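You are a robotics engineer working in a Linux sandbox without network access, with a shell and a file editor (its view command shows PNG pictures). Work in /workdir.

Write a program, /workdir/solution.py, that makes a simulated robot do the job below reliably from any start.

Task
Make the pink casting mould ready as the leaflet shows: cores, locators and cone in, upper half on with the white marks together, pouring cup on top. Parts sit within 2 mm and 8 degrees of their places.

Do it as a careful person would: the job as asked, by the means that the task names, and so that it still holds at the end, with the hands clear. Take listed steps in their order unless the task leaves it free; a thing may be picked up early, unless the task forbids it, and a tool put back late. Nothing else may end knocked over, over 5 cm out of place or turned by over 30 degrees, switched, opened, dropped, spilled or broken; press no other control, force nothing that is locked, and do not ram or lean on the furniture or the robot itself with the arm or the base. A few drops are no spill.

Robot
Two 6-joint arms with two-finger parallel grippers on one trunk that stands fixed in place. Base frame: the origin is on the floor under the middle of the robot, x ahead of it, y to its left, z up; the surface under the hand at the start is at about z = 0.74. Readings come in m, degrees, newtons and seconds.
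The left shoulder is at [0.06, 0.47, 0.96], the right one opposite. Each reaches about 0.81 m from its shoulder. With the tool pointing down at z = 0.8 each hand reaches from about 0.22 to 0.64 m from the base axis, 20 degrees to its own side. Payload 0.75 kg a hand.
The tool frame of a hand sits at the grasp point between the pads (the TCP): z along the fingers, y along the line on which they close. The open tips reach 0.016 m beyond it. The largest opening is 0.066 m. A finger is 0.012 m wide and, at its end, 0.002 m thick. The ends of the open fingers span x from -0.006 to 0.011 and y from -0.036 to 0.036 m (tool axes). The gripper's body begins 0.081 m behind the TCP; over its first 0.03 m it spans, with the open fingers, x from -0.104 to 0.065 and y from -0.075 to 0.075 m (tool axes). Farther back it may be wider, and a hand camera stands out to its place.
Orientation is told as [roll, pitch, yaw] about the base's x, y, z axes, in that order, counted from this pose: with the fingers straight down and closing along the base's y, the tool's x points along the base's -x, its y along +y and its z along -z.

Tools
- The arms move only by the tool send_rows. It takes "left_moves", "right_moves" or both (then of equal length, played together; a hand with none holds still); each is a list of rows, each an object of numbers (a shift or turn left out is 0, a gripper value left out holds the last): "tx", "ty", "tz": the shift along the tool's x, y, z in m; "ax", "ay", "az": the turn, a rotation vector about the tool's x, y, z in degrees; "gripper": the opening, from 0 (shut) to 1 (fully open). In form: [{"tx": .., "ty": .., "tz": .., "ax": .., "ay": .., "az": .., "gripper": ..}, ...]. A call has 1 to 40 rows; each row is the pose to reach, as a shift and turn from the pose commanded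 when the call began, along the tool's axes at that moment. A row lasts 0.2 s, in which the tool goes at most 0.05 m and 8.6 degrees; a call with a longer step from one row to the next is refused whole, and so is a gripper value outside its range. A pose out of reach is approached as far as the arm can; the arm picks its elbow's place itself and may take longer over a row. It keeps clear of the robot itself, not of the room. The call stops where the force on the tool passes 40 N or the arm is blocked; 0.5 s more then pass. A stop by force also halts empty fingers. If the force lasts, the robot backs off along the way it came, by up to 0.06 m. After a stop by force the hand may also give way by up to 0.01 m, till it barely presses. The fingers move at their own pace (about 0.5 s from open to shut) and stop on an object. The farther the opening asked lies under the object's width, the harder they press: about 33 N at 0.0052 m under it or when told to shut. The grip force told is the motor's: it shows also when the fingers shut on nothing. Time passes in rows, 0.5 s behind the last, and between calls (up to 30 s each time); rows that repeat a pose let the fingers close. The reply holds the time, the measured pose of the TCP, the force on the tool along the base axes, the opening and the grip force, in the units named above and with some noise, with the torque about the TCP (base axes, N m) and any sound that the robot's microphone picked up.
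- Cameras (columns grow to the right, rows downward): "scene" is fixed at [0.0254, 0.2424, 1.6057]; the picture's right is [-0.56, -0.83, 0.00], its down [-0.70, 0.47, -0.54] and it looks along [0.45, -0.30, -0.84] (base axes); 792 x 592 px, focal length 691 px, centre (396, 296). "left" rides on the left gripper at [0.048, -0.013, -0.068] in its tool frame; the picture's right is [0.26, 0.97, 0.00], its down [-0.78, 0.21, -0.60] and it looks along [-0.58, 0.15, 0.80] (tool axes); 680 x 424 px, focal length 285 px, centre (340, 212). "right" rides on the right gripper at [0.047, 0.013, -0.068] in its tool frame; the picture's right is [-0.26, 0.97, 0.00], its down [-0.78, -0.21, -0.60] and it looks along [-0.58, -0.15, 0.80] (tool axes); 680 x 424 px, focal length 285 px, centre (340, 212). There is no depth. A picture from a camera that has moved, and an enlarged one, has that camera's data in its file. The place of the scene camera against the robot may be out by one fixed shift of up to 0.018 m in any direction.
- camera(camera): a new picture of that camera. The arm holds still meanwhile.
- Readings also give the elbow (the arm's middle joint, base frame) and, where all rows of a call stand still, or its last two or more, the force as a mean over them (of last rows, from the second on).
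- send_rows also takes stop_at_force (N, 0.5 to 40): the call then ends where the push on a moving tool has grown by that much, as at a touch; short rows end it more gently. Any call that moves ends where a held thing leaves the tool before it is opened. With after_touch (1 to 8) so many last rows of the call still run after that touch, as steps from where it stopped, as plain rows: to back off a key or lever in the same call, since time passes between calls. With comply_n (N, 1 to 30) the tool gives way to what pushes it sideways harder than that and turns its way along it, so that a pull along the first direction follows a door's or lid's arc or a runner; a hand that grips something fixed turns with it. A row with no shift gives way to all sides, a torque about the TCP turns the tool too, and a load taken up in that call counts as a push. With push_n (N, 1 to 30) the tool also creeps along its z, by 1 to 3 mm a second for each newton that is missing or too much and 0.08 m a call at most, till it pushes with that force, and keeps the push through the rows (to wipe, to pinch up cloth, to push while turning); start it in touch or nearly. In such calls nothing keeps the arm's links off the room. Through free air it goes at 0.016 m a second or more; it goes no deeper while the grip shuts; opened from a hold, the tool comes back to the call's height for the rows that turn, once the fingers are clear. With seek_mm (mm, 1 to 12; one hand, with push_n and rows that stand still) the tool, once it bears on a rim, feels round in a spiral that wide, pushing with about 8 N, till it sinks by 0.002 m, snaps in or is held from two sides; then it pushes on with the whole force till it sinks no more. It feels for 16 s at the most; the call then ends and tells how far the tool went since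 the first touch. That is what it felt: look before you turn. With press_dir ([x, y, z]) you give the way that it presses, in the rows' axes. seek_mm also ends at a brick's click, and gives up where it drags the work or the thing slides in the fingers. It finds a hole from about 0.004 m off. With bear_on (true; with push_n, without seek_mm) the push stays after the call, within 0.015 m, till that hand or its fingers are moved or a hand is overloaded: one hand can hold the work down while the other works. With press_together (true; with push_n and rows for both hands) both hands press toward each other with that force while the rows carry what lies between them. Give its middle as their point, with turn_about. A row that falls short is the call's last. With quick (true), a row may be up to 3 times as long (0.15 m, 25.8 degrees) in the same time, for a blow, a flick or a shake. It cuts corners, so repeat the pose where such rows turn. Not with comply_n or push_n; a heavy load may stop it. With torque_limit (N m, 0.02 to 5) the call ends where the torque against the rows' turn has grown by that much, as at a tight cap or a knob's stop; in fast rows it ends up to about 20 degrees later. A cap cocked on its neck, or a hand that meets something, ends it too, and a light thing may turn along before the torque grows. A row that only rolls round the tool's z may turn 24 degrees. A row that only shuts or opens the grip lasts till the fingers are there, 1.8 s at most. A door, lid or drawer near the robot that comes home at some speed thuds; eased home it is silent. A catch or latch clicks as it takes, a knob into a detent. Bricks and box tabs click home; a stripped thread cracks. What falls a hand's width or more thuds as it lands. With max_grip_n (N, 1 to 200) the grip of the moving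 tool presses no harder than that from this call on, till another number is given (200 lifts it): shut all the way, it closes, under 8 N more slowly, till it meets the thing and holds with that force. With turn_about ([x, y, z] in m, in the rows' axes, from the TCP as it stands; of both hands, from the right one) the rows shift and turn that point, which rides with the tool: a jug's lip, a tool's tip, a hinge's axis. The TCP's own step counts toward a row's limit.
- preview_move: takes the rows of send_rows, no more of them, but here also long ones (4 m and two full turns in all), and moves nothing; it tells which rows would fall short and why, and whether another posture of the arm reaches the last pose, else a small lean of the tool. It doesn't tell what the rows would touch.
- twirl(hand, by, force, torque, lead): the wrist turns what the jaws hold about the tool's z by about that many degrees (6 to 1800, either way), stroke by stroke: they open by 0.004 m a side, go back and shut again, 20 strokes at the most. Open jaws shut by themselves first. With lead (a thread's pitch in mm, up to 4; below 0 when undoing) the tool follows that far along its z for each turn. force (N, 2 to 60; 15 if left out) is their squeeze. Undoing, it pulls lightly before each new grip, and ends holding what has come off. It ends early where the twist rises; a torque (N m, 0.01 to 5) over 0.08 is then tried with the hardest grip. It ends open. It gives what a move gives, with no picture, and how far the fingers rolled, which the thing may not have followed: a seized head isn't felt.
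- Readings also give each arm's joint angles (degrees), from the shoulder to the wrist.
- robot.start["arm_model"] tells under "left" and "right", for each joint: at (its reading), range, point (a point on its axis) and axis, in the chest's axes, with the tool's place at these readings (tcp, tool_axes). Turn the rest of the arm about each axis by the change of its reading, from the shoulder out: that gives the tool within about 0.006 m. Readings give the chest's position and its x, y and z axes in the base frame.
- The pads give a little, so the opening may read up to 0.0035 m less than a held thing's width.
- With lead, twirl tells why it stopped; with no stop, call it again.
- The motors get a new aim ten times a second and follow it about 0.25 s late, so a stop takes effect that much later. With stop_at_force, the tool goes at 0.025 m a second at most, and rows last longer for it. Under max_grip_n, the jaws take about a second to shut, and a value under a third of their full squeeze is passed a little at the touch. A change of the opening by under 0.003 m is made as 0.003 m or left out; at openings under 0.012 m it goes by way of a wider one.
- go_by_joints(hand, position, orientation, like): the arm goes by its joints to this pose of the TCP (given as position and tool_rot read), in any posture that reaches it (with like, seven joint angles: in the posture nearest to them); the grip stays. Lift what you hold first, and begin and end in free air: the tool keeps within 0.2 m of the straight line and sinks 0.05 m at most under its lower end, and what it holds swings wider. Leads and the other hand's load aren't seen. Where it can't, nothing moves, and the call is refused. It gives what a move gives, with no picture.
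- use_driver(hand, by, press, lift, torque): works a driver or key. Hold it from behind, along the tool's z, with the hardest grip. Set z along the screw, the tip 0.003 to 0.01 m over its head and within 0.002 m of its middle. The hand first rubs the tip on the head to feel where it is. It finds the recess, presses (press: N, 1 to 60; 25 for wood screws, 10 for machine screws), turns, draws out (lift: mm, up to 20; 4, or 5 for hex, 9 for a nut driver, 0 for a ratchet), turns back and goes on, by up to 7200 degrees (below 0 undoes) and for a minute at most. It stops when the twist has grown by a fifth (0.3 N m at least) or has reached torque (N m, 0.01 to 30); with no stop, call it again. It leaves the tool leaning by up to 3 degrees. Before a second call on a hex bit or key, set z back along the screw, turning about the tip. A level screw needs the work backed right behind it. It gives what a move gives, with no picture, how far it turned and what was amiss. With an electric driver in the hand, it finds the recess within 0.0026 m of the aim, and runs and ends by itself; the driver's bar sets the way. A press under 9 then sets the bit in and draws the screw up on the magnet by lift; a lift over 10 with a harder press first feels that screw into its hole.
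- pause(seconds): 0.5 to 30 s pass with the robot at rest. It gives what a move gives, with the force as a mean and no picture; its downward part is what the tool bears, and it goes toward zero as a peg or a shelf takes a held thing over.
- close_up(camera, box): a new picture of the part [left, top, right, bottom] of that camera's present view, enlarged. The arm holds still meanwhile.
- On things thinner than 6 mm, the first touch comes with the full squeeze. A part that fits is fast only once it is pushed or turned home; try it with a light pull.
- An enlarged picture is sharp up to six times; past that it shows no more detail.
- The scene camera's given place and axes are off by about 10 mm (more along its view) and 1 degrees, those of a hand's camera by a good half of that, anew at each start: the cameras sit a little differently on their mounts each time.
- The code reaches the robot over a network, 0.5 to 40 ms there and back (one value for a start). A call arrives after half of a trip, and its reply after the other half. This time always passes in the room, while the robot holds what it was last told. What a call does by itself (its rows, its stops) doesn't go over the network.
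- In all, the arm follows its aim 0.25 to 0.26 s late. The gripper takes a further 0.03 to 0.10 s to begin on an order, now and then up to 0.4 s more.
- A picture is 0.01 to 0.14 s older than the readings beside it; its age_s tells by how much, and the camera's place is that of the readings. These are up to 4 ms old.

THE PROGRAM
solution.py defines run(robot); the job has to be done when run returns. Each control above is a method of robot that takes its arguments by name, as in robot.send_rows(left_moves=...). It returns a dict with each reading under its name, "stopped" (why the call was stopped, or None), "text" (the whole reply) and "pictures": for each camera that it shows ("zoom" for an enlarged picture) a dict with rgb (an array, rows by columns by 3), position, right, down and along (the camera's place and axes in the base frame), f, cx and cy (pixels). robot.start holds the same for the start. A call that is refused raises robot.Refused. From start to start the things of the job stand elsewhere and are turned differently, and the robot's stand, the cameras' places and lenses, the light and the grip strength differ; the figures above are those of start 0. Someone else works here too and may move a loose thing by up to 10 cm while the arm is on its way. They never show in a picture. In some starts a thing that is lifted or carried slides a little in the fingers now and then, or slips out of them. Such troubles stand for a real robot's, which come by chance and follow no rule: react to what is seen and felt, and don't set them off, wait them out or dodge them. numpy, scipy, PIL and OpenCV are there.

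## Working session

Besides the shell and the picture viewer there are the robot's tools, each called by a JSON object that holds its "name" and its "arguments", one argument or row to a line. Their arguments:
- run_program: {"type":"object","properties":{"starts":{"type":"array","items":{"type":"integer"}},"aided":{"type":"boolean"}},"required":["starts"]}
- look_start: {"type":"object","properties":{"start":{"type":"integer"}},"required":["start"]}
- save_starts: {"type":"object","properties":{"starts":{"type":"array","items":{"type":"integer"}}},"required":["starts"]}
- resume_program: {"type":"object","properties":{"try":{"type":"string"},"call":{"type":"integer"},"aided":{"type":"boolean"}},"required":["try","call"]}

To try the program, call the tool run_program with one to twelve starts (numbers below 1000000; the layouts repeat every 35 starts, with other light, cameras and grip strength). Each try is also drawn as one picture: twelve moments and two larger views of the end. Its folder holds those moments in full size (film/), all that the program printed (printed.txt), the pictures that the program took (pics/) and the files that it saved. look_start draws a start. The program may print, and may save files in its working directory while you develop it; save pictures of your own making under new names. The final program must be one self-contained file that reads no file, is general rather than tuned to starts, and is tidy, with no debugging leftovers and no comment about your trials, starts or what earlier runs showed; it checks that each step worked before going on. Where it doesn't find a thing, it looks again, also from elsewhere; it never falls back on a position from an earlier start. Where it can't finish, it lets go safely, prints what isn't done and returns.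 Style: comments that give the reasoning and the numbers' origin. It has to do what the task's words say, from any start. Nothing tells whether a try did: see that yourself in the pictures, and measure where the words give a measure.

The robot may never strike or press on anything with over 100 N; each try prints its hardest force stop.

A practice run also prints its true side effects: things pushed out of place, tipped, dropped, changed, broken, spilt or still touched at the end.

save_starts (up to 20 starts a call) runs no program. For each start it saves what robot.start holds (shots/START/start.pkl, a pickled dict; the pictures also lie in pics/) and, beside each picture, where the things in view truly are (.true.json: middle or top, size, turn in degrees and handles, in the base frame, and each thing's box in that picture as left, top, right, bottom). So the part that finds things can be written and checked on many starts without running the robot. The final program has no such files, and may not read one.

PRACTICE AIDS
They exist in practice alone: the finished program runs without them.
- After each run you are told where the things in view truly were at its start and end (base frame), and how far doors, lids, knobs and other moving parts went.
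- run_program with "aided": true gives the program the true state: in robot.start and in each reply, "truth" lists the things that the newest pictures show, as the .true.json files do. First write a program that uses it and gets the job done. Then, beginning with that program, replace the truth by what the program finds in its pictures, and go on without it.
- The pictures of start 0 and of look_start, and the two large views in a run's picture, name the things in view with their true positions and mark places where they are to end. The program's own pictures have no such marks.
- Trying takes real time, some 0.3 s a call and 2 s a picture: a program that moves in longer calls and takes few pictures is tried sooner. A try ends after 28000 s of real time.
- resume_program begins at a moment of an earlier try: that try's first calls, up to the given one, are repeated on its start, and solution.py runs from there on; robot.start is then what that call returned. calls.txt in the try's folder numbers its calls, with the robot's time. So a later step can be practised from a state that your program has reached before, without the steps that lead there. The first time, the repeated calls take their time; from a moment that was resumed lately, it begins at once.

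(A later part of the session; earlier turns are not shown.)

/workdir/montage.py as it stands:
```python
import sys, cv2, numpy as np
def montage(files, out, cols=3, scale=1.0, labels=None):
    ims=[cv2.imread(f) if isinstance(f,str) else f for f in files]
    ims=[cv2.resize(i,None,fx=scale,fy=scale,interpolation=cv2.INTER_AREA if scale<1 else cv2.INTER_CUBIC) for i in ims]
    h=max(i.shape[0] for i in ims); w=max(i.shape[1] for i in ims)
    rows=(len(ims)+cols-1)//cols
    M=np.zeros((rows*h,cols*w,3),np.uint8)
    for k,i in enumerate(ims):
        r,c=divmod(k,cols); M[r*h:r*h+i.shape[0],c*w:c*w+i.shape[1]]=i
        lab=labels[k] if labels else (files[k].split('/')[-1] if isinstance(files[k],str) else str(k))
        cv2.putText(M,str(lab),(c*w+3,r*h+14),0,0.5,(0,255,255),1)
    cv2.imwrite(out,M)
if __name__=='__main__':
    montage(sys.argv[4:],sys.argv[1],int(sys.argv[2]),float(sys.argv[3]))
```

```bash
cd /workdir && cat src/g_scene.py; cat exp/dbg.py
```

```text
# ---------------------------------------------------------------------------
# Looking: what is known of the bench, and how it is kept up to date
# ---------------------------------------------------------------------------

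# Each hand looks over its own half of the bench; one picture covers 400 mm from 300 mm up.
SURVEY_POINTS = [np.array([x, y, BOARD_TOP]) for row, y in enumerate((300, 110, -80, -300))
                 for x in (280, 430, 580)[::1 if row % 2 else -1]]
# An outline on the wood's grain alone scores about 0.15, a polished part 0.45 or more.
LEAST_SCORE = 0.28
# How far over its seat a part that misses its hole comes to rest.
ENTRIES = {CONE: 4, DROP: 10, ROUND: 8, LOCATOR: 6, UPPER: 14, CUP: 14}


class GivenUp(Exception):
    """The job can't be finished."""


class Part:
    def __init__(self, kind, frame):
        self.kind, self.frame = kind, frame

    def carried_by(self, frame):
        return Part(self.kind, frame @ self.frame)

    @property
    def middle(self):
        return carry(self.frame, self.kind.middle[None])[0]

    @property
    def corners(self):
        return carry(self.frame, self.kind.solid.corners)

    @property
    def blocks(self):
        return [carry(self.frame, block) for block in self.kind.blocks]

    def misfit(self, frame):
        """How far its foot, its top or its pointed side lies from where that frame has them."""
        kind = self.kind
        points = np.array([[0, 0, 0], [0, 0, kind.height], [-kind.radius * kind.keyed, 0, 0]])
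        return length(carry(variants(kind, self.frame), points) - carry(frame, points)).max(1).min()

    @property
    def skin(self):
        """Its corners, and points between them and its axis."""
        corners = self.kind.solid.corners
        return carry(self.frame, np.vstack([corners * [size, size, 1] for size in (1, 0.7, 0.35)]))

    def righted(self):
        """The part turned about its middle into the nearest resting pose."""
        frame, middle = self.frame, shift_to(self.kind.middle)
        turn = (self.kind.rest_of(frame, 180) - lean(frame)) * level(heading(frame[:3, Z]) + 90)
        return Part(self.kind, nudged(frame @ middle, np.r_[0, 0, 0, turn]) @ inverse(middle))

    def settled(self):
        """The part put exactly into the resting pose, and on the surface, that it is near to."""
        part = self.righted()
        drops = np.array([TABLE_TOP, BOARD_TOP, MOULD_TOP]) - part.corners[:, Z].min()
        drop = drops[abs(drops).argmin()]
        near = abs(drop) < 4 and self.kind.rest_of(self.frame) is not None
        return part.carried_by(shift(z=drop)) if near else self


def seat_scores(part, views):
    kind, seat = part.kind, part.frame
    top = part.corners[kind.solid.corners[:, Z] > kind.height - 2]
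    tones = [pinkness(blurred(view.rgb, 0.7))[view.cover(top) & view.free > 0] for view in views]
    solid = Above(kind.solid, ENTRIES[kind] + 1)
    _, home = fit_solid(solid, seat, views, spread_of(0.25, 0.3, 1, kind.keyed), 4, 0.6, 0.01)
    _, free = fit_solid(solid, shift(z=3) @ seat, views, spread_of(1, 3, 4, 3 * kind.keyed), 6, 0.6)
    return home, free, min([(tone < 0).mean() for tone in tones if len(tone)], default=0)


def is_seated(part, views):
    """Whether these views, given in the lower half's frame, show the part in its seat."""
    home, free, solid = seat_scores(part, views)
    # The freer fit always scores a little better, so it counts only if it does so clearly.
    return solid > 0.8 and home > max(free - 0.15, 0.65 if part.kind is LOCATOR else 0.25)


class Scene:
    def __init__(self, robot):
        self.calibration, self.bench = Calibration(), Bench()
        self.arms = [Arm(robot, side, self.calibration) for side in ("right", "left")]
        self.unparked = list(self.arms)
        self.calibrated = self.mould_found = self.mapped = False
        # Loose parts are given in the base's frame, seated ones in the lower half's.
        self.loose, self.seated = [], []
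        self.chance = np.random.default_rng(0)

    @property
    def mould(self):
        return self.calibration.mould()

    @property
    def closed(self):
        return not self.empty_seats(UPPER)

    def parts(self):
        return self.loose + [part.carried_by(self.mould) for part in self.seated]

    def empty_seats(self, kind):
        return [seat for seat in kind.seats
                if all(length(origin(seat) - origin(part.frame)) > 1 for part in self.seated)]

    def lying_about(self, kind):
        return [part for part in self.loose if part.kind is kind]

    def missing(self, kind):
        return max(len(self.empty_seats(kind)) - len(self.lying_about(kind)), 0)

    def ground(self, without=None):
        ground = HeightMap(self.bench.fixed)
        if self.mould_found:
            ground.add(carry(self.mould @ shift(z=-MOULD_THICKNESS), DISC.corners))
        for part in self.parts():
            if part is not without:
                for block in part.blocks:
                    ground.add(block, 2)
        return ground

    def high_ground(self):
        """The ground for an empty hand that looks about: an unknown part may stand anywhere."""
        return HeightMap(np.maximum(self.ground().heights, 790))

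    def park(self, arm):
        beside = hand_frame([380, 0.95 * SHOULDERS[arm.side][Y], 1000], 0.0, 0.0)
        travel(arm, beside, self.high_ground(), WIDEST_GAP)
        self.unparked.remove(arm)

    def use(self, arm):
        """Only one arm is over the bench at a time."""
        for other in list(self.unparked):
            if other is not arm:
                self.park(other)
        self.unparked = [arm]

    def arm_for(self, point):
        return min(self.arms, key=lambda arm: length(point - SHOULDERS[arm.side])
                   - 50 * (arm in self.unparked))

    def look_at(self, arm, point, distance, slant, others=(), postures=()):
        """Bring the camera to see the point, some degrees from plumb and unlike these other
        views and postures. False if the arm can't."""
        self.use(arm)
        ground = self.high_ground()
        hands, sights, costs = viewpoints(arm, point, distance, ground)
        costs += ((angle_between(sights, DOWN) - slant) / 27)**2
        for view in others:
            costs += ((60 - angle_between(sights, point - view.eye)).clip(0) / 20)**2
        for angles in postures:
            costs += 3 * np.exp(-(length(arm.angles_for(hands) - angles) / 70)**2)
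        # A little chance keeps a repeated look from being the very same.
        costs += self.chance.uniform(0, 0.3, len(costs))
        if np.isfinite(costs).any():
            travel(arm, hands[costs.argmin()], ground, WIDEST_GAP)
        return np.isfinite(costs).any()

    @staticmethod
    def masked(view, parts):
        view = copy.copy(view)
        for part in parts:
            for block in part.blocks:
                view.hide(block, 1.5 * view.scale(part.middle))
        return view

    def sight_mould(self, arm, view):
        """The lower half's frame as this view shows it, or None. Corrects the calibration."""
        if self.closed:
            return self.sight_closed_mould(view)
        found, before = None, arm.hand
        if self.mould_found:
            bare = self.masked(view, [part.carried_by(self.mould) for part in self.seated])
            found = track_engraving(bare, match_engraving(bare, self.mould, 20, (-3, 0, 3)))
        if not (found and self.calibration.learn(arm.side, arm.angles, *found)):
            found = find_lower_half(view)
            if not found:
                return None
            # If the lower half has moved, the board with all that is on it may have done so too.
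            self.mapped &= length(origin(found[0]) - origin(self.mould)) < 10
            self.calibration.release_mould(found[0])
            self.calibration.learn(arm.side, arm.angles, *found)
            self.mould_found = True
        view.place = arm.hand @ inverse(before) @ view.place
        return arm.hand @ inverse(before) @ found[0]

    def sight_closed_mould(self, view):
        """Once it is on, the upper half stands for the lower one."""
        guesses, neck = [self.mould], neck_pixel(view)
        if neck is not None:
            middle = view.on_plane(neck, MOULD_TOP + UPPER.height)
            guesses.append(shift(*(middle - origin(self.mould))[:2]) @ self.mould)
        fits = [fit_solid(DISC, guess, [view], spread_of(2, 1, 0), 6, 0.6) for guess in guesses]
        frame, score = max(fits, key=lambda fit: fit[1])
        if score < 0.45:
            return None
        self.calibration.release_mould(frame)
        return frame

    def find_mould(self):
        """Look for the lower half where it was last, or else from the bench's middle outwards."""
        first = origin(self.mould) if self.mould_found else np.array([440, -40, MOULD_TOP])
        for point in [first, *sorted(SURVEY_POINTS, key=lambda point: length(point - first))]:
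            arm = self.arm_for(point)
            if self.look_at(arm, point, 300, 0) and self.sight_mould(arm, arm.picture()) is not None:
                return
        raise GivenUp("the lower half can't be found")

    def find_mount(self, arm):
        """The black fingertips may stand before something dark; then try over the bare board."""
        found = [arm.find_mount()]
        for point in SURVEY_POINTS[4:8]:
            if found[-1][0] < 0.8 and self.look_at(arm, point, 220, 20):
                found.append(arm.find_mount())
        arm.mount = max(found, key=lambda fit: fit[0])[1]

    def calibrate(self, arm):
        """Five sights of the lower half from unlike postures bring the model to about 0.5 mm."""
        postures = []
        for distance in (280, 200, 260, 200, 170, 300, 240, 200, 260):
            if len(postures) < 5 and self.look_at(arm, origin(self.mould), distance, 15,
                                                  postures=postures):
                if self.sight_mould(arm, arm.picture()) is not None:
                    postures.append(arm.angles)
        if len(postures) < 3:
            self.find_mould()

    def prepare(self):
        for arm in self.arms:
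            arm.restate_aim()
        for arm in self.arms:
            self.find_mount(arm)
        self.find_mould()
        for arm in self.arms:
            self.calibrate(arm)
        self.calibrated = True

    def map_bench(self):
        self.bench, self.loose = Bench(), []
        self.survey(SURVEY_POINTS)
        self.mapped = True

    def survey(self, points, least=0.25):
        """Map the bench around these points, and examine what may be a missing part."""
        views = []
        for point in points:
            arm = self.arm_for(point)
            if self.look_at(arm, point, 300, 0):
                views.append(arm.picture())
                if not self.closed and length(point - origin(self.mould)) < 150:
                    self.sight_mould(arm, views[-1])
        self.bench.take_in([self.masked(view, self.parts()) for view in views], self.mould)
        if self.missing(UPPER) and self.bench.upper_half_at is not None:
            self.examine_upper_half(self.bench.upper_half_at)
        while True:
            count = sum(self.missing(kind) for kind in LEAFLET_ORDER if kind is not UPPER)
            points = self.bench.likely_parts(least)[:count]
            if not points:
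                return
            self.examine(min(points, key=lambda point: length(point - origin(self.unparked[0].hand))))

    def search(self, kind, last_seen=None):
        """Look for a missing part: where it was last seen, then all over, each time less choosy."""
        if last_seen is not None and self.missing(kind):
            ring = last_seen * [1, 1, 0] + [0, 0, BOARD_TOP] + 70 * level(np.arange(0, 360, 90.0))
            self.survey(ring.clip([280, -330, 0], [580, 330, BOARD_TOP]))
        for least in (0.25, 0.18, 0.12):
            if self.missing(kind):
                self.survey(SURVEY_POINTS + self.chance.uniform(-40, 40, (12, 3)) * [1, 1, 0], least)

    def examine(self, point):
        """See from two sides what lies at the point, and note it if it is a part."""
        self.bench.dismiss(point, 17)
        arm, patches = self.arm_for(point), []
        for _ in range(3):
            if len(patches) < 2 and self.look_at(arm, point, 170, 32, [seen.view for seen in patches]):
                patch = Patch(self.masked(arm.picture(point, 100), self.parts()), point)
                if not patch.area and not patches:
                    return
                if patch.area:
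                    patches.append(patch)
                    point = meeting_point([seen.sight for seen in patches], point)
        kind, frame, score = recognise(patches, point) if len(patches) == 2 else (None, None, 0)
        if score > LEAST_SCORE:
            part = Part(kind, frame).settled()
            self.bench.dismiss(part.middle, 2 * kind.radius)
            self.note(part)

    def forget_near(self, point):
        self.loose = [part for part in self.loose if length(part.middle - point) > 10]

    def note(self, part):
        self.forget_near(part.middle)
        for seat in self.empty_seats(part.kind):
            if part.misfit(self.mould @ seat) < 2:
                return self.seated.append(Part(part.kind, seat))
        self.loose.append(part)

    def examine_upper_half(self, point):
        """Find the upper half near the point. Only with all pins in it can it lie so low on them."""
        arm, sights, neck = self.arm_for(point), [], np.r_[point[:2], MOULD_TOP + 30]
        for _ in range(5):
            if not self.look_at(arm, neck - [0, 0, 20], 260, 30, [view for view, _ in sights]):
                continue
            view = arm.picture(neck - [0, 0, 20], 250)
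            pixel = neck_pixel(view)
            if pixel is None:
                continue
            sights.append((view, view.rays(pixel)))
            neck, views = meeting_point(sights, neck), [view for view, _ in sights]
            frame, score = upper_half_under(views, neck) if len(views) > 1 else (None, 0)
            frame = turned_to_mark(views, frame) if score > LEAST_SCORE else None
            if frame is not None:
                self.bench.dismiss(neck, MOULD_RADIUS)
                shifted, turned = step_between(self.mould, frame).reshape(2, 3)
                if abs(shifted[Z]) < 1.8 and lean(frame) < 1 and length(turned) < 10:
                    self.calibration.release_mould(frame)
                    return self.seated.append(Part(UPPER, np.eye(4)))
                return self.loose.append(Part(UPPER, frame).settled())

    def inspect(self):
        """See from at least two sides which of the open seats are filled; False if some don't show."""
        parts = [Part(kind, seat) for kind in ([CUP] if self.closed else INSERTS) for seat in kind.seats]
        middles, showings = np.array([part.middle for part in parts]), np.zeros(len(parts))
        point = carry(self.mould, middles).mean(0)
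        arm, views, taken = self.arm_for(point), [], []
        for _ in range(4):
            if showings.min() < 2 and self.look_at(arm, point, 250, 35, taken):
                taken.append(arm.picture(point, 200))
                mould = self.sight_mould(arm, taken[-1])
                if mould is not None:
                    views.append(taken[-1].from_within(mould))
                    showings += views[-1].shows(middles)
        if not showings.all():
            self.find_mould()
            return False
        filled = [part for part in parts if is_seated(part, views)]
        self.seated = [part for part in self.seated if self.closed and part.kind is not CUP] + filled
        for part in filled:
            self.forget_near(part.carried_by(self.mould).middle)
        return True

    def confirm(self, arm, part):
        """The part as a last look from just above shows it, or None if it has gone."""
        kind, resting = part.kind, part.kind.rest_of(part.frame) is not None
        view = arm.picture() if kind is UPPER else arm.picture(part.middle, 2 * kind.height + 20)
        freedom = spread_of(2, 0.5 if resting else 1.2, 0 if resting else 2,
                            0 if kind is UPPER or lean(part.frame) < 1 and not kind.keyed else 5)
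        frame, score = fit_solid(kind.solid, part.frame, [view], freedom, 6, 0.6)
        if kind is not UPPER:
            patch = Patch(view, part.middle)
            score *= patch.area > 0 and patch.share_inside(kind, frame)**0.5
        return Part(kind, frame) if score > LEAST_SCORE else None

    def lose(self, part):
        """The part is not known to be where it was thought to be."""
        self.loose = [other for other in self.loose if other is not part]
        if part.kind is UPPER:
            self.examine_upper_half(part.middle)
        else:
            if length((part.middle - origin(self.mould))[:2]) < MOULD_RADIUS:
                self.inspect()
            if self.missing(part.kind):
                self.examine(part.middle)
        self.search(part.kind, part.middle)
import pickle, time, traceback, functools
np.set_printoptions(precision=1,suppress=True,linewidth=200)
REC=[]; MOVES=[]; G=dict(n=0,truth=[],off=np.zeros(3)); LOG=open('log.txt','w',buffering=1)
KN={'drop core':DROP,'round core':ROUND,'domed locator':LOCATOR,'spreader cone':CONE,'upper mould half':UPPER,'pouring cup':CUP}
def log(*a): print('%4d'%G['n'],*a,file=LOG)
def say(*a):
    log(*a); G['said']=G.get('said',0)+1
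    if G['said']<8 or a[0].startswith(('END','Trace','OUT')): print(G['n'],' '.join(map(str,a))[:(900 if a[0].startswith('Trace') else 90)])
BUDGET=1000
class OutOfCalls(Exception): pass
class Spy:
    def __init__(s,r): s.r=r; s.start=r.start; s.Refused=r.Refused
    def __getattr__(s,n):
        f=getattr(s.r,n)
        def g(**k):
            try: r=f(**k)
            except s.r.Refused as e: say('REFUSED',n,e); raise
            G['n']+=1
            if G['n']>BUDGET: raise OutOfCalls()
            if r.get('stopped'): say('STOPPED',n,r['stopped'])
            extra=[l for l in r.get('text','').split('\n') if n in('send_rows','go_by_joints') and not l.startswith(('clock','left_','right_','chest','left joints allow','right joints allow')) and 'stops so far' not in l]
            if extra: log('TEXT',extra)
            if 'truth' in r and r.get('pictures'): G['truth']=r['truth']
            return r
        return g
def wrap(owner,name):
    def deco(f):
        old=getattr(owner,name) if owner else globals()[name]
        def new(*a,**k): return f(old,*a,**k)
        setattr(owner,name,new) if owner else globals().__setitem__(name,new)
    return deco
def true_of(part):
    T=[t for t in G['truth'] if KN.get(t['name']) is part.kind]
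    for t in G['truth']:
        if t['name']=='lower mould half' and 'offset' not in G and G['job'].scene.bench.board is not None: G['offset']=origin(G['job'].scene.mould)-np.array(t['centre'])*1000-[0,0,10]
    if not T: return ''
    t=min(T,key=lambda t:length(np.array(t['centre'])*1000-part.middle))
    return 'TRUE %s t%s'%(np.array(t['centre'])*1000+G.get('offset',0)-part.middle,t['tilt'])
def desc(p): return '%s %s lean %.0f'%(p.kind.name,p.middle.round(),lean(p.frame))
@wrap(Arm,'picture')
def _(old,s,*a):
    v=old(s,*a); n=G['n']; cv2.imwrite(f'x_{n}.jpg',v.rgb[...,::-1],[cv2.IMWRITE_JPEG_QUALITY,95,cv2.IMWRITE_JPEG_SAMPLING_FACTOR,cv2.IMWRITE_JPEG_SAMPLING_FACTOR_444])
    REC.append(dict(name=n,f=v.focal,cx=v.middle[0]+.5,cy=v.middle[1]+.5,place=v.place,hand=s.hand,gap=s.gap,side=s.side,angles=s.angles,truth=G['truth'],fits=[],mould=s.calibration.mould())); v.rec=REC[-1]; return v
@wrap(Arm,'follow')
def _(old,s,path,*a,**k):
    b=s.angles; old(s,path,*a,**k); MOVES.append(dict(n=G['n'],side=s.side,before=b,goal=path[-1],aim=s.aim,got=s.angles,way=s.way,load=s.load,force=s.reply[s.side+'_wrist_force'],free=k.get('free',True)))
@wrap(Arm,'restate_aim')
def _(old,s): (say if G['n']>2 else log)('restate',s.side,s.aim-s.angles); old(s)
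@wrap(Arm,'find_mount')
def _(old,s): r=old(s); log('mount',s.side,'%.2f'%r[0],step_between(usual_mount(s.side),r[1])); return r
@wrap(Calibration,'learn')
def _(old,s,side,angles,m,sp):
    e=step_between(s.mould(),m); r=old(s,side,angles,m,sp); (log if r else say)('  learn',side,e,r); return r
@wrap(Scene,'sight_mould')
def _(old,s,a,v):
    r=old(s,a,v); v.rec['seen']=r if r is None else inverse(v.place)@r
    if r is None: log('  mould not seen')
    return r
@wrap(Scene,'survey')
def _(old,s,p,*a):
    log('survey',len(p),a); old(s,p,*a); m={k.name:s.missing(k) for k in LEAFLET_ORDER if s.missing(k)}; (say if m else log)('missing',m)
    if 'scene' not in G: G['scene']=1; pickle.dump((s.calibration.state,s.bench.fixed.astype(np.float16),np.packbits(s.bench.bare),s.bench.board,[(p.kind.name,p.frame) for p in s.loose]),open('scene.pkl','wb'))
@wrap(Scene,'examine')
def _(old,s,p): log('examine',p); old(s,p)
@wrap(None,'recognise')
def _(old,P,p):
    r=old(P,p); log('  recognise',r[0] and desc(Part(*r[:2])),'%.2f'%r[2],r[0] and true_of(Part(*r[:2])))
    for q in P:
        if r[0]: q.view.rec['fits'].append((r[0].name,inverse(q.view.place)@r[1]))
    return r
@wrap(None,'fit_solid')
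def _(old,solid,frame,views,*a):
    r=old(solid,frame,views,*a); G.setdefault('fits',[]).append((r,frame,views)); del G['fits'][:-3]; return r
def note_fit(kind,frame,view): view.rec['fits'].append((kind.name,inverse(view.place)@frame))
@wrap(Scene,'confirm')
def _(old,s,a,p):
    r=old(s,a,p); (f,sc),_,V=G['fits'][-1]; note_fit(p.kind,f,V[0]); (log if r else say)('  confirm',p.kind.name,'%.2f'%sc,r is not None,step_between(p.frame,f),true_of(Part(p.kind,f))); return r
@wrap(Scene,'lose')
def _(old,s,p): (log if p.kind in(UPPER,CUP) else say)('LOSE',desc(p)); old(s,p)
@wrap(Job,'pick')
def _(old,s,p,h):
    log('PICK',desc(p),s.arm.side,'tilt %.0f'%(180-lean(h)),'camdown' if h[2,0]<0 else 'camup','roll %.0f'%np.degrees(np.arcsin(h[2,1])),'width %.1f'%s.width,'PINCH' if s.stages is None else ''); old(s,p,h); log('  gap',s.arm.gap)
@wrap(Job,'see_held')
def _(old,s,*a):
    b=s.held; r=old(s,*a); m=shift_to(b.kind.middle); note_fit(b.kind,s.arm.hand@s.held.frame,G['fits'][-1][2][0])
    log('  held %.2f %.2f %.2f'%tuple(x[0][1] for x in G['fits'][-3:]),step_between(b.frame@m,s.held.frame@m),'gap %.1f'%s.arm.gap,true_of(s.held.carried_by(s.arm.hand))); return r
@wrap(Job,'gripping')
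def _(old,s):
    r=old(s)
    if not r: say('NO GRIP gap %.1f'%s.arm.gap)
    return r
@wrap(Job,'can_put')
def _(old,s,g):
    r=old(s,g)
    if not r: say('CANNOT PUT')
    return r
@wrap(Arm,'set_load')
def _(old,s,m):
    if s.load: log('  load offsets',(s.calibration.state[:28]-s.calibration.unloaded[0])*10,s.lag*10)
    old(s,m)
@wrap(Arm,'swing_in')
def _(old,s,foot,mouth,end):
    n=G['n']; a=carry(s.hand,foot[None])[0]-mouth; old(s,foot,mouth,end); log('  swing from',a,'calls',G['n']-n)
@wrap(Job,'enter')
def _(old,s,g,v):
    G['tries']+=1; b=s.held; r=old(s,g,v); T=true_of(s.held.carried_by(s.arm.hand))
    log('  down',r,step_between(g,s.arm.hand@b.frame)[:3],step_between(g,s.arm.hand@s.held.frame),s.arm.reply[s.arm.side+'_wrist_force'],T); return r
@wrap(None,'upper_half_under')
def _(old,V,neck):
    f,sc=old(V,neck); log('  upper',origin(f),'lean %.1f score %.2f'%(lean(f),sc),true_of(Part(UPPER,f)))
    for v in V: note_fit(UPPER,f,v)
    return f,sc
@wrap(Scene,'sight_closed_mould')
def _(old,s,v):
    m=s.mould; r=old(s,v); (f,sc)=max((x[0] for x in G['fits'][-2:] if x[2][0] is v),key=lambda x:x[1]); log('  closed %.2f'%sc,step_between(m,f)[:3]); note_fit(UPPER,f,v); return r
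@wrap(Scene,'inspect')
def _(old,s): log('inspect'); G['insp']=1; r=old(s); G['insp']=0; log('inspected',r,len(s.seated)); return r
@wrap(Job,'set_down')
def _(old,s,g): log('SET DOWN',desc(Part(s.held.kind,g)),'tilt %.0f'%(180-lean(s.hand_for(g,0)))); r=old(s,g); log('  at',step_between(g,r.frame)); return r
@wrap(Job,'set_aside')
def _(old,s): say('ASIDE',s.held.kind.name); return old(s)
@wrap(Job,'insert')
def _(old,s,seat):
    h=s.hand_for(s.scene.mould@seat,0); log('INSERT',s.held.kind.name,origin(seat),'tilt %.0f'%(180-lean(h)),'camdown' if h[2,0]<0 else 'camup'); G['tries']=0; k=s.held.kind; old(s,seat); G.setdefault('all',[]).append(k.name[0]+str(G['tries']))
@wrap(Arm,'settle')
def _(old,s,h,*a): e=step_between(h,s.hand); n=G['n']; old(s,h,*a); log('  settle',e[:3],'->',step_between(h,s.hand),G['n']-n)
@wrap(None,'is_seated')
def _(old,p,V):
    r=old(p,V); (a,_,_),(b,_,_)=G['fits'][-2:]
    for v in V: note_fit(p.kind,a[0],v)
    (log if r or G.get('insp') else say)('  seated',p.kind.name,r,'%.2f %.2f'%(a[1],b[1]),'%.1f %.1f'%(p.misfit(a[0]),p.misfit(b[0])),true_of(p.carried_by(G['job'].scene.mould))); return r
@wrap(Job,'__init__')
def _(old,s,r): G['job']=s; old(s,r)
@wrap(None,'run')
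def _(old,robot):
    t=time.time(); c=time.process_time()
    try: old(Spy(robot))
    except OutOfCalls: say('OUT OF CALLS')
    except Exception: say(traceback.format_exc())
    pickle.dump(dict(rec=REC,moves=MOVES),open('rec.pkl','wb'))
    say('END %.0fs cpu %.0fs pics %d'%(time.time()-t,time.process_time()-c,len(REC)),*G.get('all',[]))
```

```bash
cd /workdir && grep -v TEXT runs/013_start18/log.txt | awk '$1>=560 && $1<=680' | cut -c1-200; grep TEXT runs/013_start18/log.txt | awk '$1>=600 && $1<=640' | cut -c1-600
```

```text
 561   at [ 0.2  0.1  0.   0.  -0.   0.2]
 561 LOSE locator [330. 170. 762.] lean 0
 561 examine [330.2 170.1 762. ]
 565   recognise locator [330. 168. 762.] lean 0 0.81 TRUE [-0.1 -0.6 -0.5] t0
 570   learn right [ 0.3 -0.9 -1.1 -0.1 -0.3  0.4] True
 570 PICK locator [330. 168. 762.] lean 0 right tilt 35 camup roll -0 width 13.9 
 573   confirm locator 0.70 True [-1.2 -1.7 -1.6  0.   0.   0. ] TRUE [1.1 1.  1.6] t0
 576   settle [0.8 0.8 1.1] -> [-0.4 -0.4 -1.7 -0.1  0.2 -0. ] 1
 578   gap 12.7
 579   held 0.97 0.97 0.97 [ 0.6  0.  -0.9 -0.   0.2 -0. ] gap 12.7 TRUE [1.1 0.8 0.8] t0
 579 INSERT locator [72.4 26.3 -6. ] tilt 35 camup
 582   learn right [ 2.9 -0.4  2.   0.1  0.1 -0.1] True
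 584   held 0.89 0.89 0.84 [-0.2 -0.   0.1  0.  -0.4  0. ] gap 12.7 TRUE [-1.1 -0.7 -1.7] t1
 585   learn right [ 1.2 -0.4  1.   0.   0.2  0.1] True
 588   swing from [-0.3  1.4  4.4] calls 3
 589   held 0.84 0.82 0.82 [ 0.   0.1 -0.1 -0.2  0.6 -0.2] gap 12.7 TRUE [-0.2 -0.6 -1.1] t0
 589   down True [-0.2  0.2  1.5] [-0.1  0.3  1.6  0.6 -0.2 -0.2] [-3.7, -2.7, 4.1] TRUE [-0.2 -0.6 -1.1] t0
 593   learn right [ 0.5  0.   0.4 -0.1  0.1  0.1] True
 593   seated locator True 0.95 0.99 0.3 1.4 TRUE [ 0.5 -0.6  0. ] t0
 593 inspect
 595   learn right [-1.6 -1.5 -0.9 -0.2 -0.1  0.2] True
 597   learn right [ 0.4 -0.4  0.1 -0.1 -0.1  0. ] True
 597   seated cone True 0.91 0.92 0.1 0.2 TRUE [-0.  -1.1  0. ] t0
 597   seated drop core True 0.42 0.44 0.2 1.0 TRUE [-1.4  1.1  0. ] t0
 597   seated drop core True 0.49 0.50 0.3 0.6 TRUE [-2.2 -2.5  0. ] t0
 597   seated drop core True 0.55 0.61 0.2 1.6 TRUE [ 1.4 -3.2  0. ] t0
 597   seated drop core True 0.64 0.64 0.1 0.2 TRUE [2.1 0.3 0. ] t0
 597   seated round core True 0.71 0.74 0.2 0.9 TRUE [ 0.5 -1.1  0. ] t0
 597   seated round core True 0.69 0.70 0.1 0.5 TRUE [-0.  -1.5  0. ] t0
 597   seated round core True 0.70 0.73 0.3 1.1 TRUE [-0.6 -1.1  0. ] t0
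 597   seated round core True 0.76 0.78 0.1 1.0 TRUE [-0.  -1.6  0. ] t0
 597   seated locator True 0.99 0.99 0.2 0.4 TRUE [ 0.3 -0.4  0. ] t0
 597   seated locator True 0.96 0.97 0.3 0.6 TRUE [-0.1 -1.2  0. ] t0
 597   seated locator True 0.96 0.97 0.2 0.7 TRUE [ 0.  -1.1  0. ] t0
 597 inspected True 12
 597 PICK upper half [ 429. -285.  773.] lean 0 right tilt 0 camdown roll -0 width 43.4 
 599   confirm upper half 0.74 True [-0.4 -0.6  0.4  0.   0.   0. ] TRUE [-1.5 -0.6 -0.4] t0
 601   settle [-0.6 -0.7  1.1] -> [-0.6 -0.7  1.1  0.1 -0.2 -0.1] 0
 603   gap 42.9
 604   held 0.75 0.76 0.75 [ 0.2 -0.  -0.1  0.  -0.4 -0. ] gap 42.9 TRUE [-0.8 -1.2 -0.3] t0
 604 INSERT upper half [0. 0. 0.] tilt 0 camup
 608   mould not seen
 610   mould not seen
 611 STOPPED send_rows stopped in row 5 (right hand): the arm was blocked; the commanded pose is now the measured one
 612 restate right [-0.1 -6.1  0.6  0.3 -0.5 -0.1]
 614   held 0.70 0.71 0.70 [ 1.2 -0.4 -0.4  1.2  5.2 -1. ] gap 43.2 TRUE [ 0.4 -1.4  0.6] t6
 614 INSERT upper half [0. 0. 0.] tilt 5 camdown
 615 restate right [ 0.7 -7.5  0.1 -0.3 -0.   0.5]
 616 STOPPED go_by_joints stopped (right hand): the arm was blocked; the commanded pose is now the measured one
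 618   mould not seen
 619 restate right [ 1.8 -5.5 -0.3  0.2 -0.8  2. ]
 621 STOPPED send_rows stopped in row 2 (right hand): the arm was blocked; the commanded pose is now the measured one
 622 restate right [-0.  -5.5 -0.8 -0.   0.3 -0.1]
 624   held 0.31 0.78 0.78 [ 0.6 -1.1 -3.   6.2  2.6 -0.2] gap 44.6 TRUE [ 0.4 -1.   0.9] t9
 624 INSERT upper half [0. 0. 0.] tilt 11 camdown
 625 restate right [ 0.2 -7.3 -0.5 -0.8 -0.3  1.9]
 626 STOPPED go_by_joints stopped (right hand): the arm was blocked; the commanded pose is now the measured one
 628   mould not seen
 629 restate right [ 0.1 -7.7  0.2 -1.  -0.2  1.7]
 632   mould not seen
 634   mould not seen
 634 ASIDE upper half
 635 SET DOWN upper half [ 440. -240.  773.] lean 0 tilt 11
 639   load offsets [0. 0. 0. 0. 0. 0. 0. 0. 0. 0. 0. 0. 0. 0. 0. 0. 0. 0. 0. 0. 0. 0. 0. 0. 0. 0. 0. 0.] [[-0.   0.   1.3  0.  -0.4]
 640   at [-0.9 -0.2  0.   0.  -0.   0.1]
 640 LOSE upper half [ 439. -240.  773.] lean 0
 645   upper [ 438.9 -239.3  752.8] lean 0.3 score 0.70 TRUE [-0.7 -1.5 -0.8] t0
 648   learn right [-0.8  0.3 -0.3 -0.1 -0.3  0.2] True
 648 inspect
 650   learn right [-0.1  0.3 -0.2 -0.  -0.2  0.1] True
 653   learn right [-0.7 -1.6 -1.1 -0.2 -0.1  0. ] True
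 653   seated cone True 0.90 0.91 0.1 0.4 TRUE [-0. -1.  0.] t0
 653   seated drop core True 0.49 0.49 0.2 1.0 TRUE [-1.4  1.1  0. ] t0
 653   seated drop core True 0.44 0.44 0.3 0.5 TRUE [-2.2 -2.5  0. ] t0
 653   seated drop core True 0.55 0.57 0.2 0.8 TRUE [ 1.4 -3.2  0. ] t0
 653   seated drop core True 0.56 0.56 0.1 0.5 TRUE [2.1 0.4 0. ] t0
 653   seated round core True 0.70 0.72 0.2 0.6 TRUE [ 0.5 -1.1  0. ] t0
 653   seated round core True 0.74 0.75 0.5 0.7 TRUE [-0.  -0.5  0. ] t0
 653   seated round core True 0.74 0.76 0.3 0.6 TRUE [-0.6 -1.   0. ] t0
 653   seated round core True 0.82 0.82 0.3 0.4 TRUE [-0.  -1.6  0. ] t0
 653   seated locator False 0.37 0.74 0.6 2.4 TRUE [-0.6 -2.4  1. ] t13
 653   seated locator True 0.98 0.99 0.2 0.6 TRUE [-0.1 -1.1  0. ] t0
 653   seated locator True 0.94 0.97 0.2 0.9 TRUE [ 0.1 -1.1  0. ] t0
 653 inspected True 11
 653 survey 12 (0.25,)
 666   learn left [-1.4 -0.1  1.   0.2  0.1 -0. ] True
 676   learn right [ 0.3  0.6 -0.4  0.1 -0.3  0.1] True
 678   learn right [-0.  -1.8 -0.1 -0.1 -0.3  0. ] True
 611 TEXT ['stopped in row 5 (right hand): the arm was blocked; the commanded pose is now the measured one']
 616 TEXT ['stopped (right hand): the arm was blocked; the commanded pose is now the measured one']
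 621 TEXT ['stopped in row 2 (right hand): the arm was blocked; the commanded pose is now the measured one']
 626 TEXT ['stopped (right hand): the arm was blocked; the commanded pose is now the measured one']
```

```bash
cd /workdir && grep -v TEXT runs/013_start2/log.txt | awk '$1>=530 && $1<=640' | cut -c1-200; grep TEXT runs/013_start2/log.txt | awk '$1>=550 && $1<=580' | cut -c1-600
```

```text
 531   held 0.82 0.81 0.84 [ 0.2  0.  -0.1 -0.3 -0.1 -0. ] gap 12.5 TRUE [ 0.6 -0.3 -0.7] t0
 532   learn right [-0.2  0.2  0.  -0.  -0.   0. ] True
 533   swing from [1.2 1.3 5.2] calls 1
 534   held 0.78 0.81 0.82 [ 0.7  0.  -0.6  0.3  2.2  0. ] gap 12.5 TRUE [-0.  -0.7 -0.9] t1
 534   down True [0.5 0.1 0.3] [ 0.8  1.1  0.9  2.1 -0.5 -0.1] [0.4, 0.9, 4.5] TRUE [-0.  -0.7 -0.9] t1
 538   learn right [-0.2  0.1  0.   0.   0.  -0. ] True
 538   seated locator True 0.98 0.99 0.3 0.7 TRUE [0.5 0.1 0. ] t0
 538 inspect
 541   learn right [-0.  -0.1  0.2 -0.  -0.  -0. ] True
 544   learn right [-0.1 -0.2 -0.1 -0.1  0.  -0.1] True
 544   seated cone True 0.89 0.88 0.2 0.2 TRUE [-0.2  0.6  0. ] t0
 544   seated drop core True 0.61 0.61 0.1 0.4 TRUE [1.7 2.2 0. ] t0
 544   seated drop core True 0.42 0.42 0.3 2.0 TRUE [-1.9  2.5  0. ] t0
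 544   seated drop core True 0.43 0.43 0.1 0.6 TRUE [-2.1 -1.1  0. ] t0
 544   seated drop core True 0.55 0.61 0.5 1.2 TRUE [ 2.4 -1.3  0. ] t0
 544   seated round core True 0.80 0.81 0.2 0.5 TRUE [-0.2  0.4  0. ] t0
 544   seated round core True 0.75 0.76 0.2 0.6 TRUE [-0.   0.6  0. ] t0
 544   seated round core True 0.67 0.71 0.3 1.2 TRUE [0.8 0.7 0. ] t0
 544   seated round core True 0.75 0.78 0.2 0.9 TRUE [-0.4  0.6  0. ] t0
 544   seated locator True 0.95 0.97 0.2 0.6 TRUE [0.2 0.7 0. ] t0
 544   seated locator True 0.99 1.00 0.2 0.5 TRUE [0.5 0.1 0. ] t0
 544   seated locator True 0.97 0.98 0.2 0.5 TRUE [0.2 0.3 0. ] t0
 544 inspected True 12
 544 PICK upper half [ 411. -300.  773.] lean 0 right tilt 0 camdown roll -0 width 43.4 
 547   confirm upper half 0.77 True [ 0.1 -0.3  0.2  0.   0.   0. ] TRUE [ 0.2 -0.1 -0.2] t0
 550   settle [-0.6  1.1  0.3] -> [ 0.  -0.  -0.   0.1  0.  -0.6] 1
 552   gap 43.4
 553   held 0.78 0.78 0.78 [ 0.3  0.1 -0.2 -0.1 -0.  -0.1] gap 43.4 TRUE [ 0.6 -0.5 -0.4] t0
 553 INSERT upper half [0. 0. 0.] tilt 0 camup
 558   mould not seen
 560   mould not seen
 561 STOPPED send_rows stopped in row 8 (right hand): the arm was blocked; the commanded pose is now the measured one
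 562 restate right [-0.2 -3.3 -0.3  0.2  0.3 -0.1]
 564   held 0.82 0.82 0.82 [ 1.2  0.1 -0.3 -0.5  5.8  0.5] gap 43.4 TRUE [-0.4 -0.6  0.2] t5
 564 INSERT upper half [0. 0. 0.] tilt 6 camdown
 566   mould not seen
 568   mould not seen
 570   mould not seen
 570 ASIDE upper half
 571 SET DOWN upper half [ 390. -260.  773.] lean 0 tilt 6
 575   load offsets [0. 0. 0. 0. 0. 0. 0. 0. 0. 0. 0. 0. 0. 0. 0. 0. 0. 0. 0. 0. 0. 0. 0. 0. 0. 0. 0. 0.] [[-0.5  0.   1.3  0.   0.9]
 576   at [ 1.2 -0.   0.  -0.   0.   0.5]
 576 LOSE upper half [ 391. -260.  773.] lean 0
 581   upper [ 390.7 -259.7  751.8] lean 0.7 score 0.81 TRUE [0.8 0.3 0.2] t0
 584   learn right [-0.1  0.2  0.2 -0.1 -0.   0. ] True
 584 inspect
 586   learn right [-0.1  0.2  0.1 -0.   0.1 -0.1] True
 589   learn right [-0.  -0.3  0.2 -0.1  0.  -0. ] True
 589   seated cone True 0.92 0.92 0.3 0.4 TRUE [-0.2 -0.4  0. ] t0
 589   seated drop core True 0.56 0.56 0.2 0.4 TRUE [1.7 2.2 0. ] t0
 589   seated drop core True 0.49 0.50 0.1 1.5 TRUE [-1.8  1.5  0. ] t0
 589   seated drop core True 0.41 0.40 0.2 0.3 TRUE [-2.1 -1.1  0. ] t0
 589   seated drop core True 0.47 0.52 0.4 1.7 TRUE [ 2.5 -1.3  0. ] t0
 589   seated round core True 0.78 0.79 0.1 0.5 TRUE [-0.2  0.4  0. ] t0
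 589   seated round core True 0.77 0.78 0.3 0.4 TRUE [0.  0.6 0. ] t0
 589   seated round core True 0.67 0.70 0.2 0.9 TRUE [0.8 0.8 0. ] t0
 589   seated round core True 0.67 0.71 0.3 1.3 TRUE [-0.4  0.6  0. ] t0
 589   seated locator False 0.26 0.95 0.3 2.5 TRUE [-0.7 -1.3  1. ] t13
 589   seated locator True 0.99 0.99 0.2 0.3 TRUE [0.6 0.1 0. ] t0
 589   seated locator True 0.98 0.99 0.2 0.4 TRUE [0.2 0.3 0. ] t0
 589 inspected True 11
 589 survey 12 (0.25,)
 611   learn right [ 0.2 -0.4 -0.1 -0.2 -0.2 -0. ] True
 613   learn right [ 0.   0.7  0.2 -0.   0.   0.1] True
 619 examine [484. 200. 762.]
 626   recognise locator [482. 202. 770.] lean 31 0.44 TRUE [ -44.8 -204.9    6.2] t0
 626 missing {}
 628 END 1645s cpu 40s pics 203 c2 d2 d1 d3 d2 r1 r1 r2 r1 l2 l1 l1 u0
 561 TEXT ['stopped in row 8 (right hand): the arm was blocked; the commanded pose is now the measured one']
```

```bash
cd /workdir && cat show.py dev.py && python show.py 013_start2 553-570 && cp v/m.png v/m1.png && python show.py 013_start18 604-618 && cp v/m.png v/m2.png
```

```text
"""show.py run n1 n2 ... : pictures with their fits"""
from dev import *
import sys
KIND={k.name:k for k in LEAFLET_ORDER}
def recs(run): return {r['name']:r for r in load(run)['rec']}
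def pic(r,g=.8):
    v=view_of(r); im=bgr(v,g)
    for n,f in r['fits']: draw(im,v,KIND[n].solid,v.place@f)
    return im
if __name__=='__main__':
    R=recs(sys.argv[1]); N=[]
    for a in sys.argv[2:]:
        lo,hi=(a.split('-')*2)[:2]; N+=[n for n in R if int(lo)<=n<=int(hi)]
    c=2 if len(N)<=4 else 3 if len(N)<=9 else 4
    montage([pic(R[n]) for n in N],'v/m.png',c,{2:1,3:.8,4:.62}[c],[str(n) for n in N])
from core import *
import pickle, glob, time, os
from montage import montage
np.set_printoptions(precision=2,suppress=True,linewidth=200)
def draw(im,view,solid,frame,col=(0,255,0)):
    pts,sp=solid.outline(carry(inverse(frame),view.eye[None])[0])
    for p,s in zip(pts,sp):
        a,b=view.pixels(carry(frame,np.array([p-s*.3,p+s*.3])))
        if max(abs(a).max(),abs(b).max())<5000: cv2.line(im,tuple((a*16).astype(int)),tuple((b*16).astype(int)),col,1,cv2.LINE_AA,4)
    return im
def bgr(view,g=1): return (255*(view.rgb[...,::-1]/255.)**g).astype(np.uint8).copy()
def given_place(p):
    U,_,V=np.linalg.svd(np.array([p['right'],p['down'],p['along']]).T); return frame_of(np.array(p['position'])*1000,U@V)
def load(run):
    D=pickle.load(open(f'/workdir/runs/{run}/rec.pkl','rb'))
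    for r in D['rec']: r['file']=f"/workdir/runs/{run}/x_{r['name']}.jpg"; r['run']=run
    return D
def view_of(r):
    v=View(dict(r,rgb=cv2.imread(r['file'])[...,::-1].copy()),r['place'])
    if r.get('hand') is not None:
        for s in(-1,1): v.hide(carry(r['hand'],finger(s,r['gap'],75).reshape(-1,3)),.8*v.scale(origin(r['hand'])))
    return v
RUNS=[os.path.basename(d) for d in sorted(glob.glob('/workdir/runs/009_*')+glob.glob('/workdir/runs/010_*'))]
def pairs(name=None):
    out=[]
    for run in RUNS:
        R=[r for r in load(run)['rec'] if 'thing' in r]
        for a,b in zip(R[::2],R[1::2]):
            if 'tilt' in a['thing'] and a['thing']['name'] in ([name] if name else ('drop core','round core','domed locator','spreader cone','upper mould half','pouring cup')): out.append((a,b))
    return out
def crop(im,w=300,h=300): H,W=im.shape[:2]; return im[H//2-h//2:H//2+h//2,W//2-w//2:W//2+w//2]
def final_views(run,first='sm'):
    D=load(run); cal=Calibration(); cal.state=D['cal']; out=[]
    for r in D['rec']:
        if r['name'][0] in first:
            r['hand']=cal.hand(r['side'],r['angles']); r['place']=r['hand']@D['mounts'][r['side']]
            v=view_of(r); v.rec=r; out.append(v)
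    return D,cal,out
```

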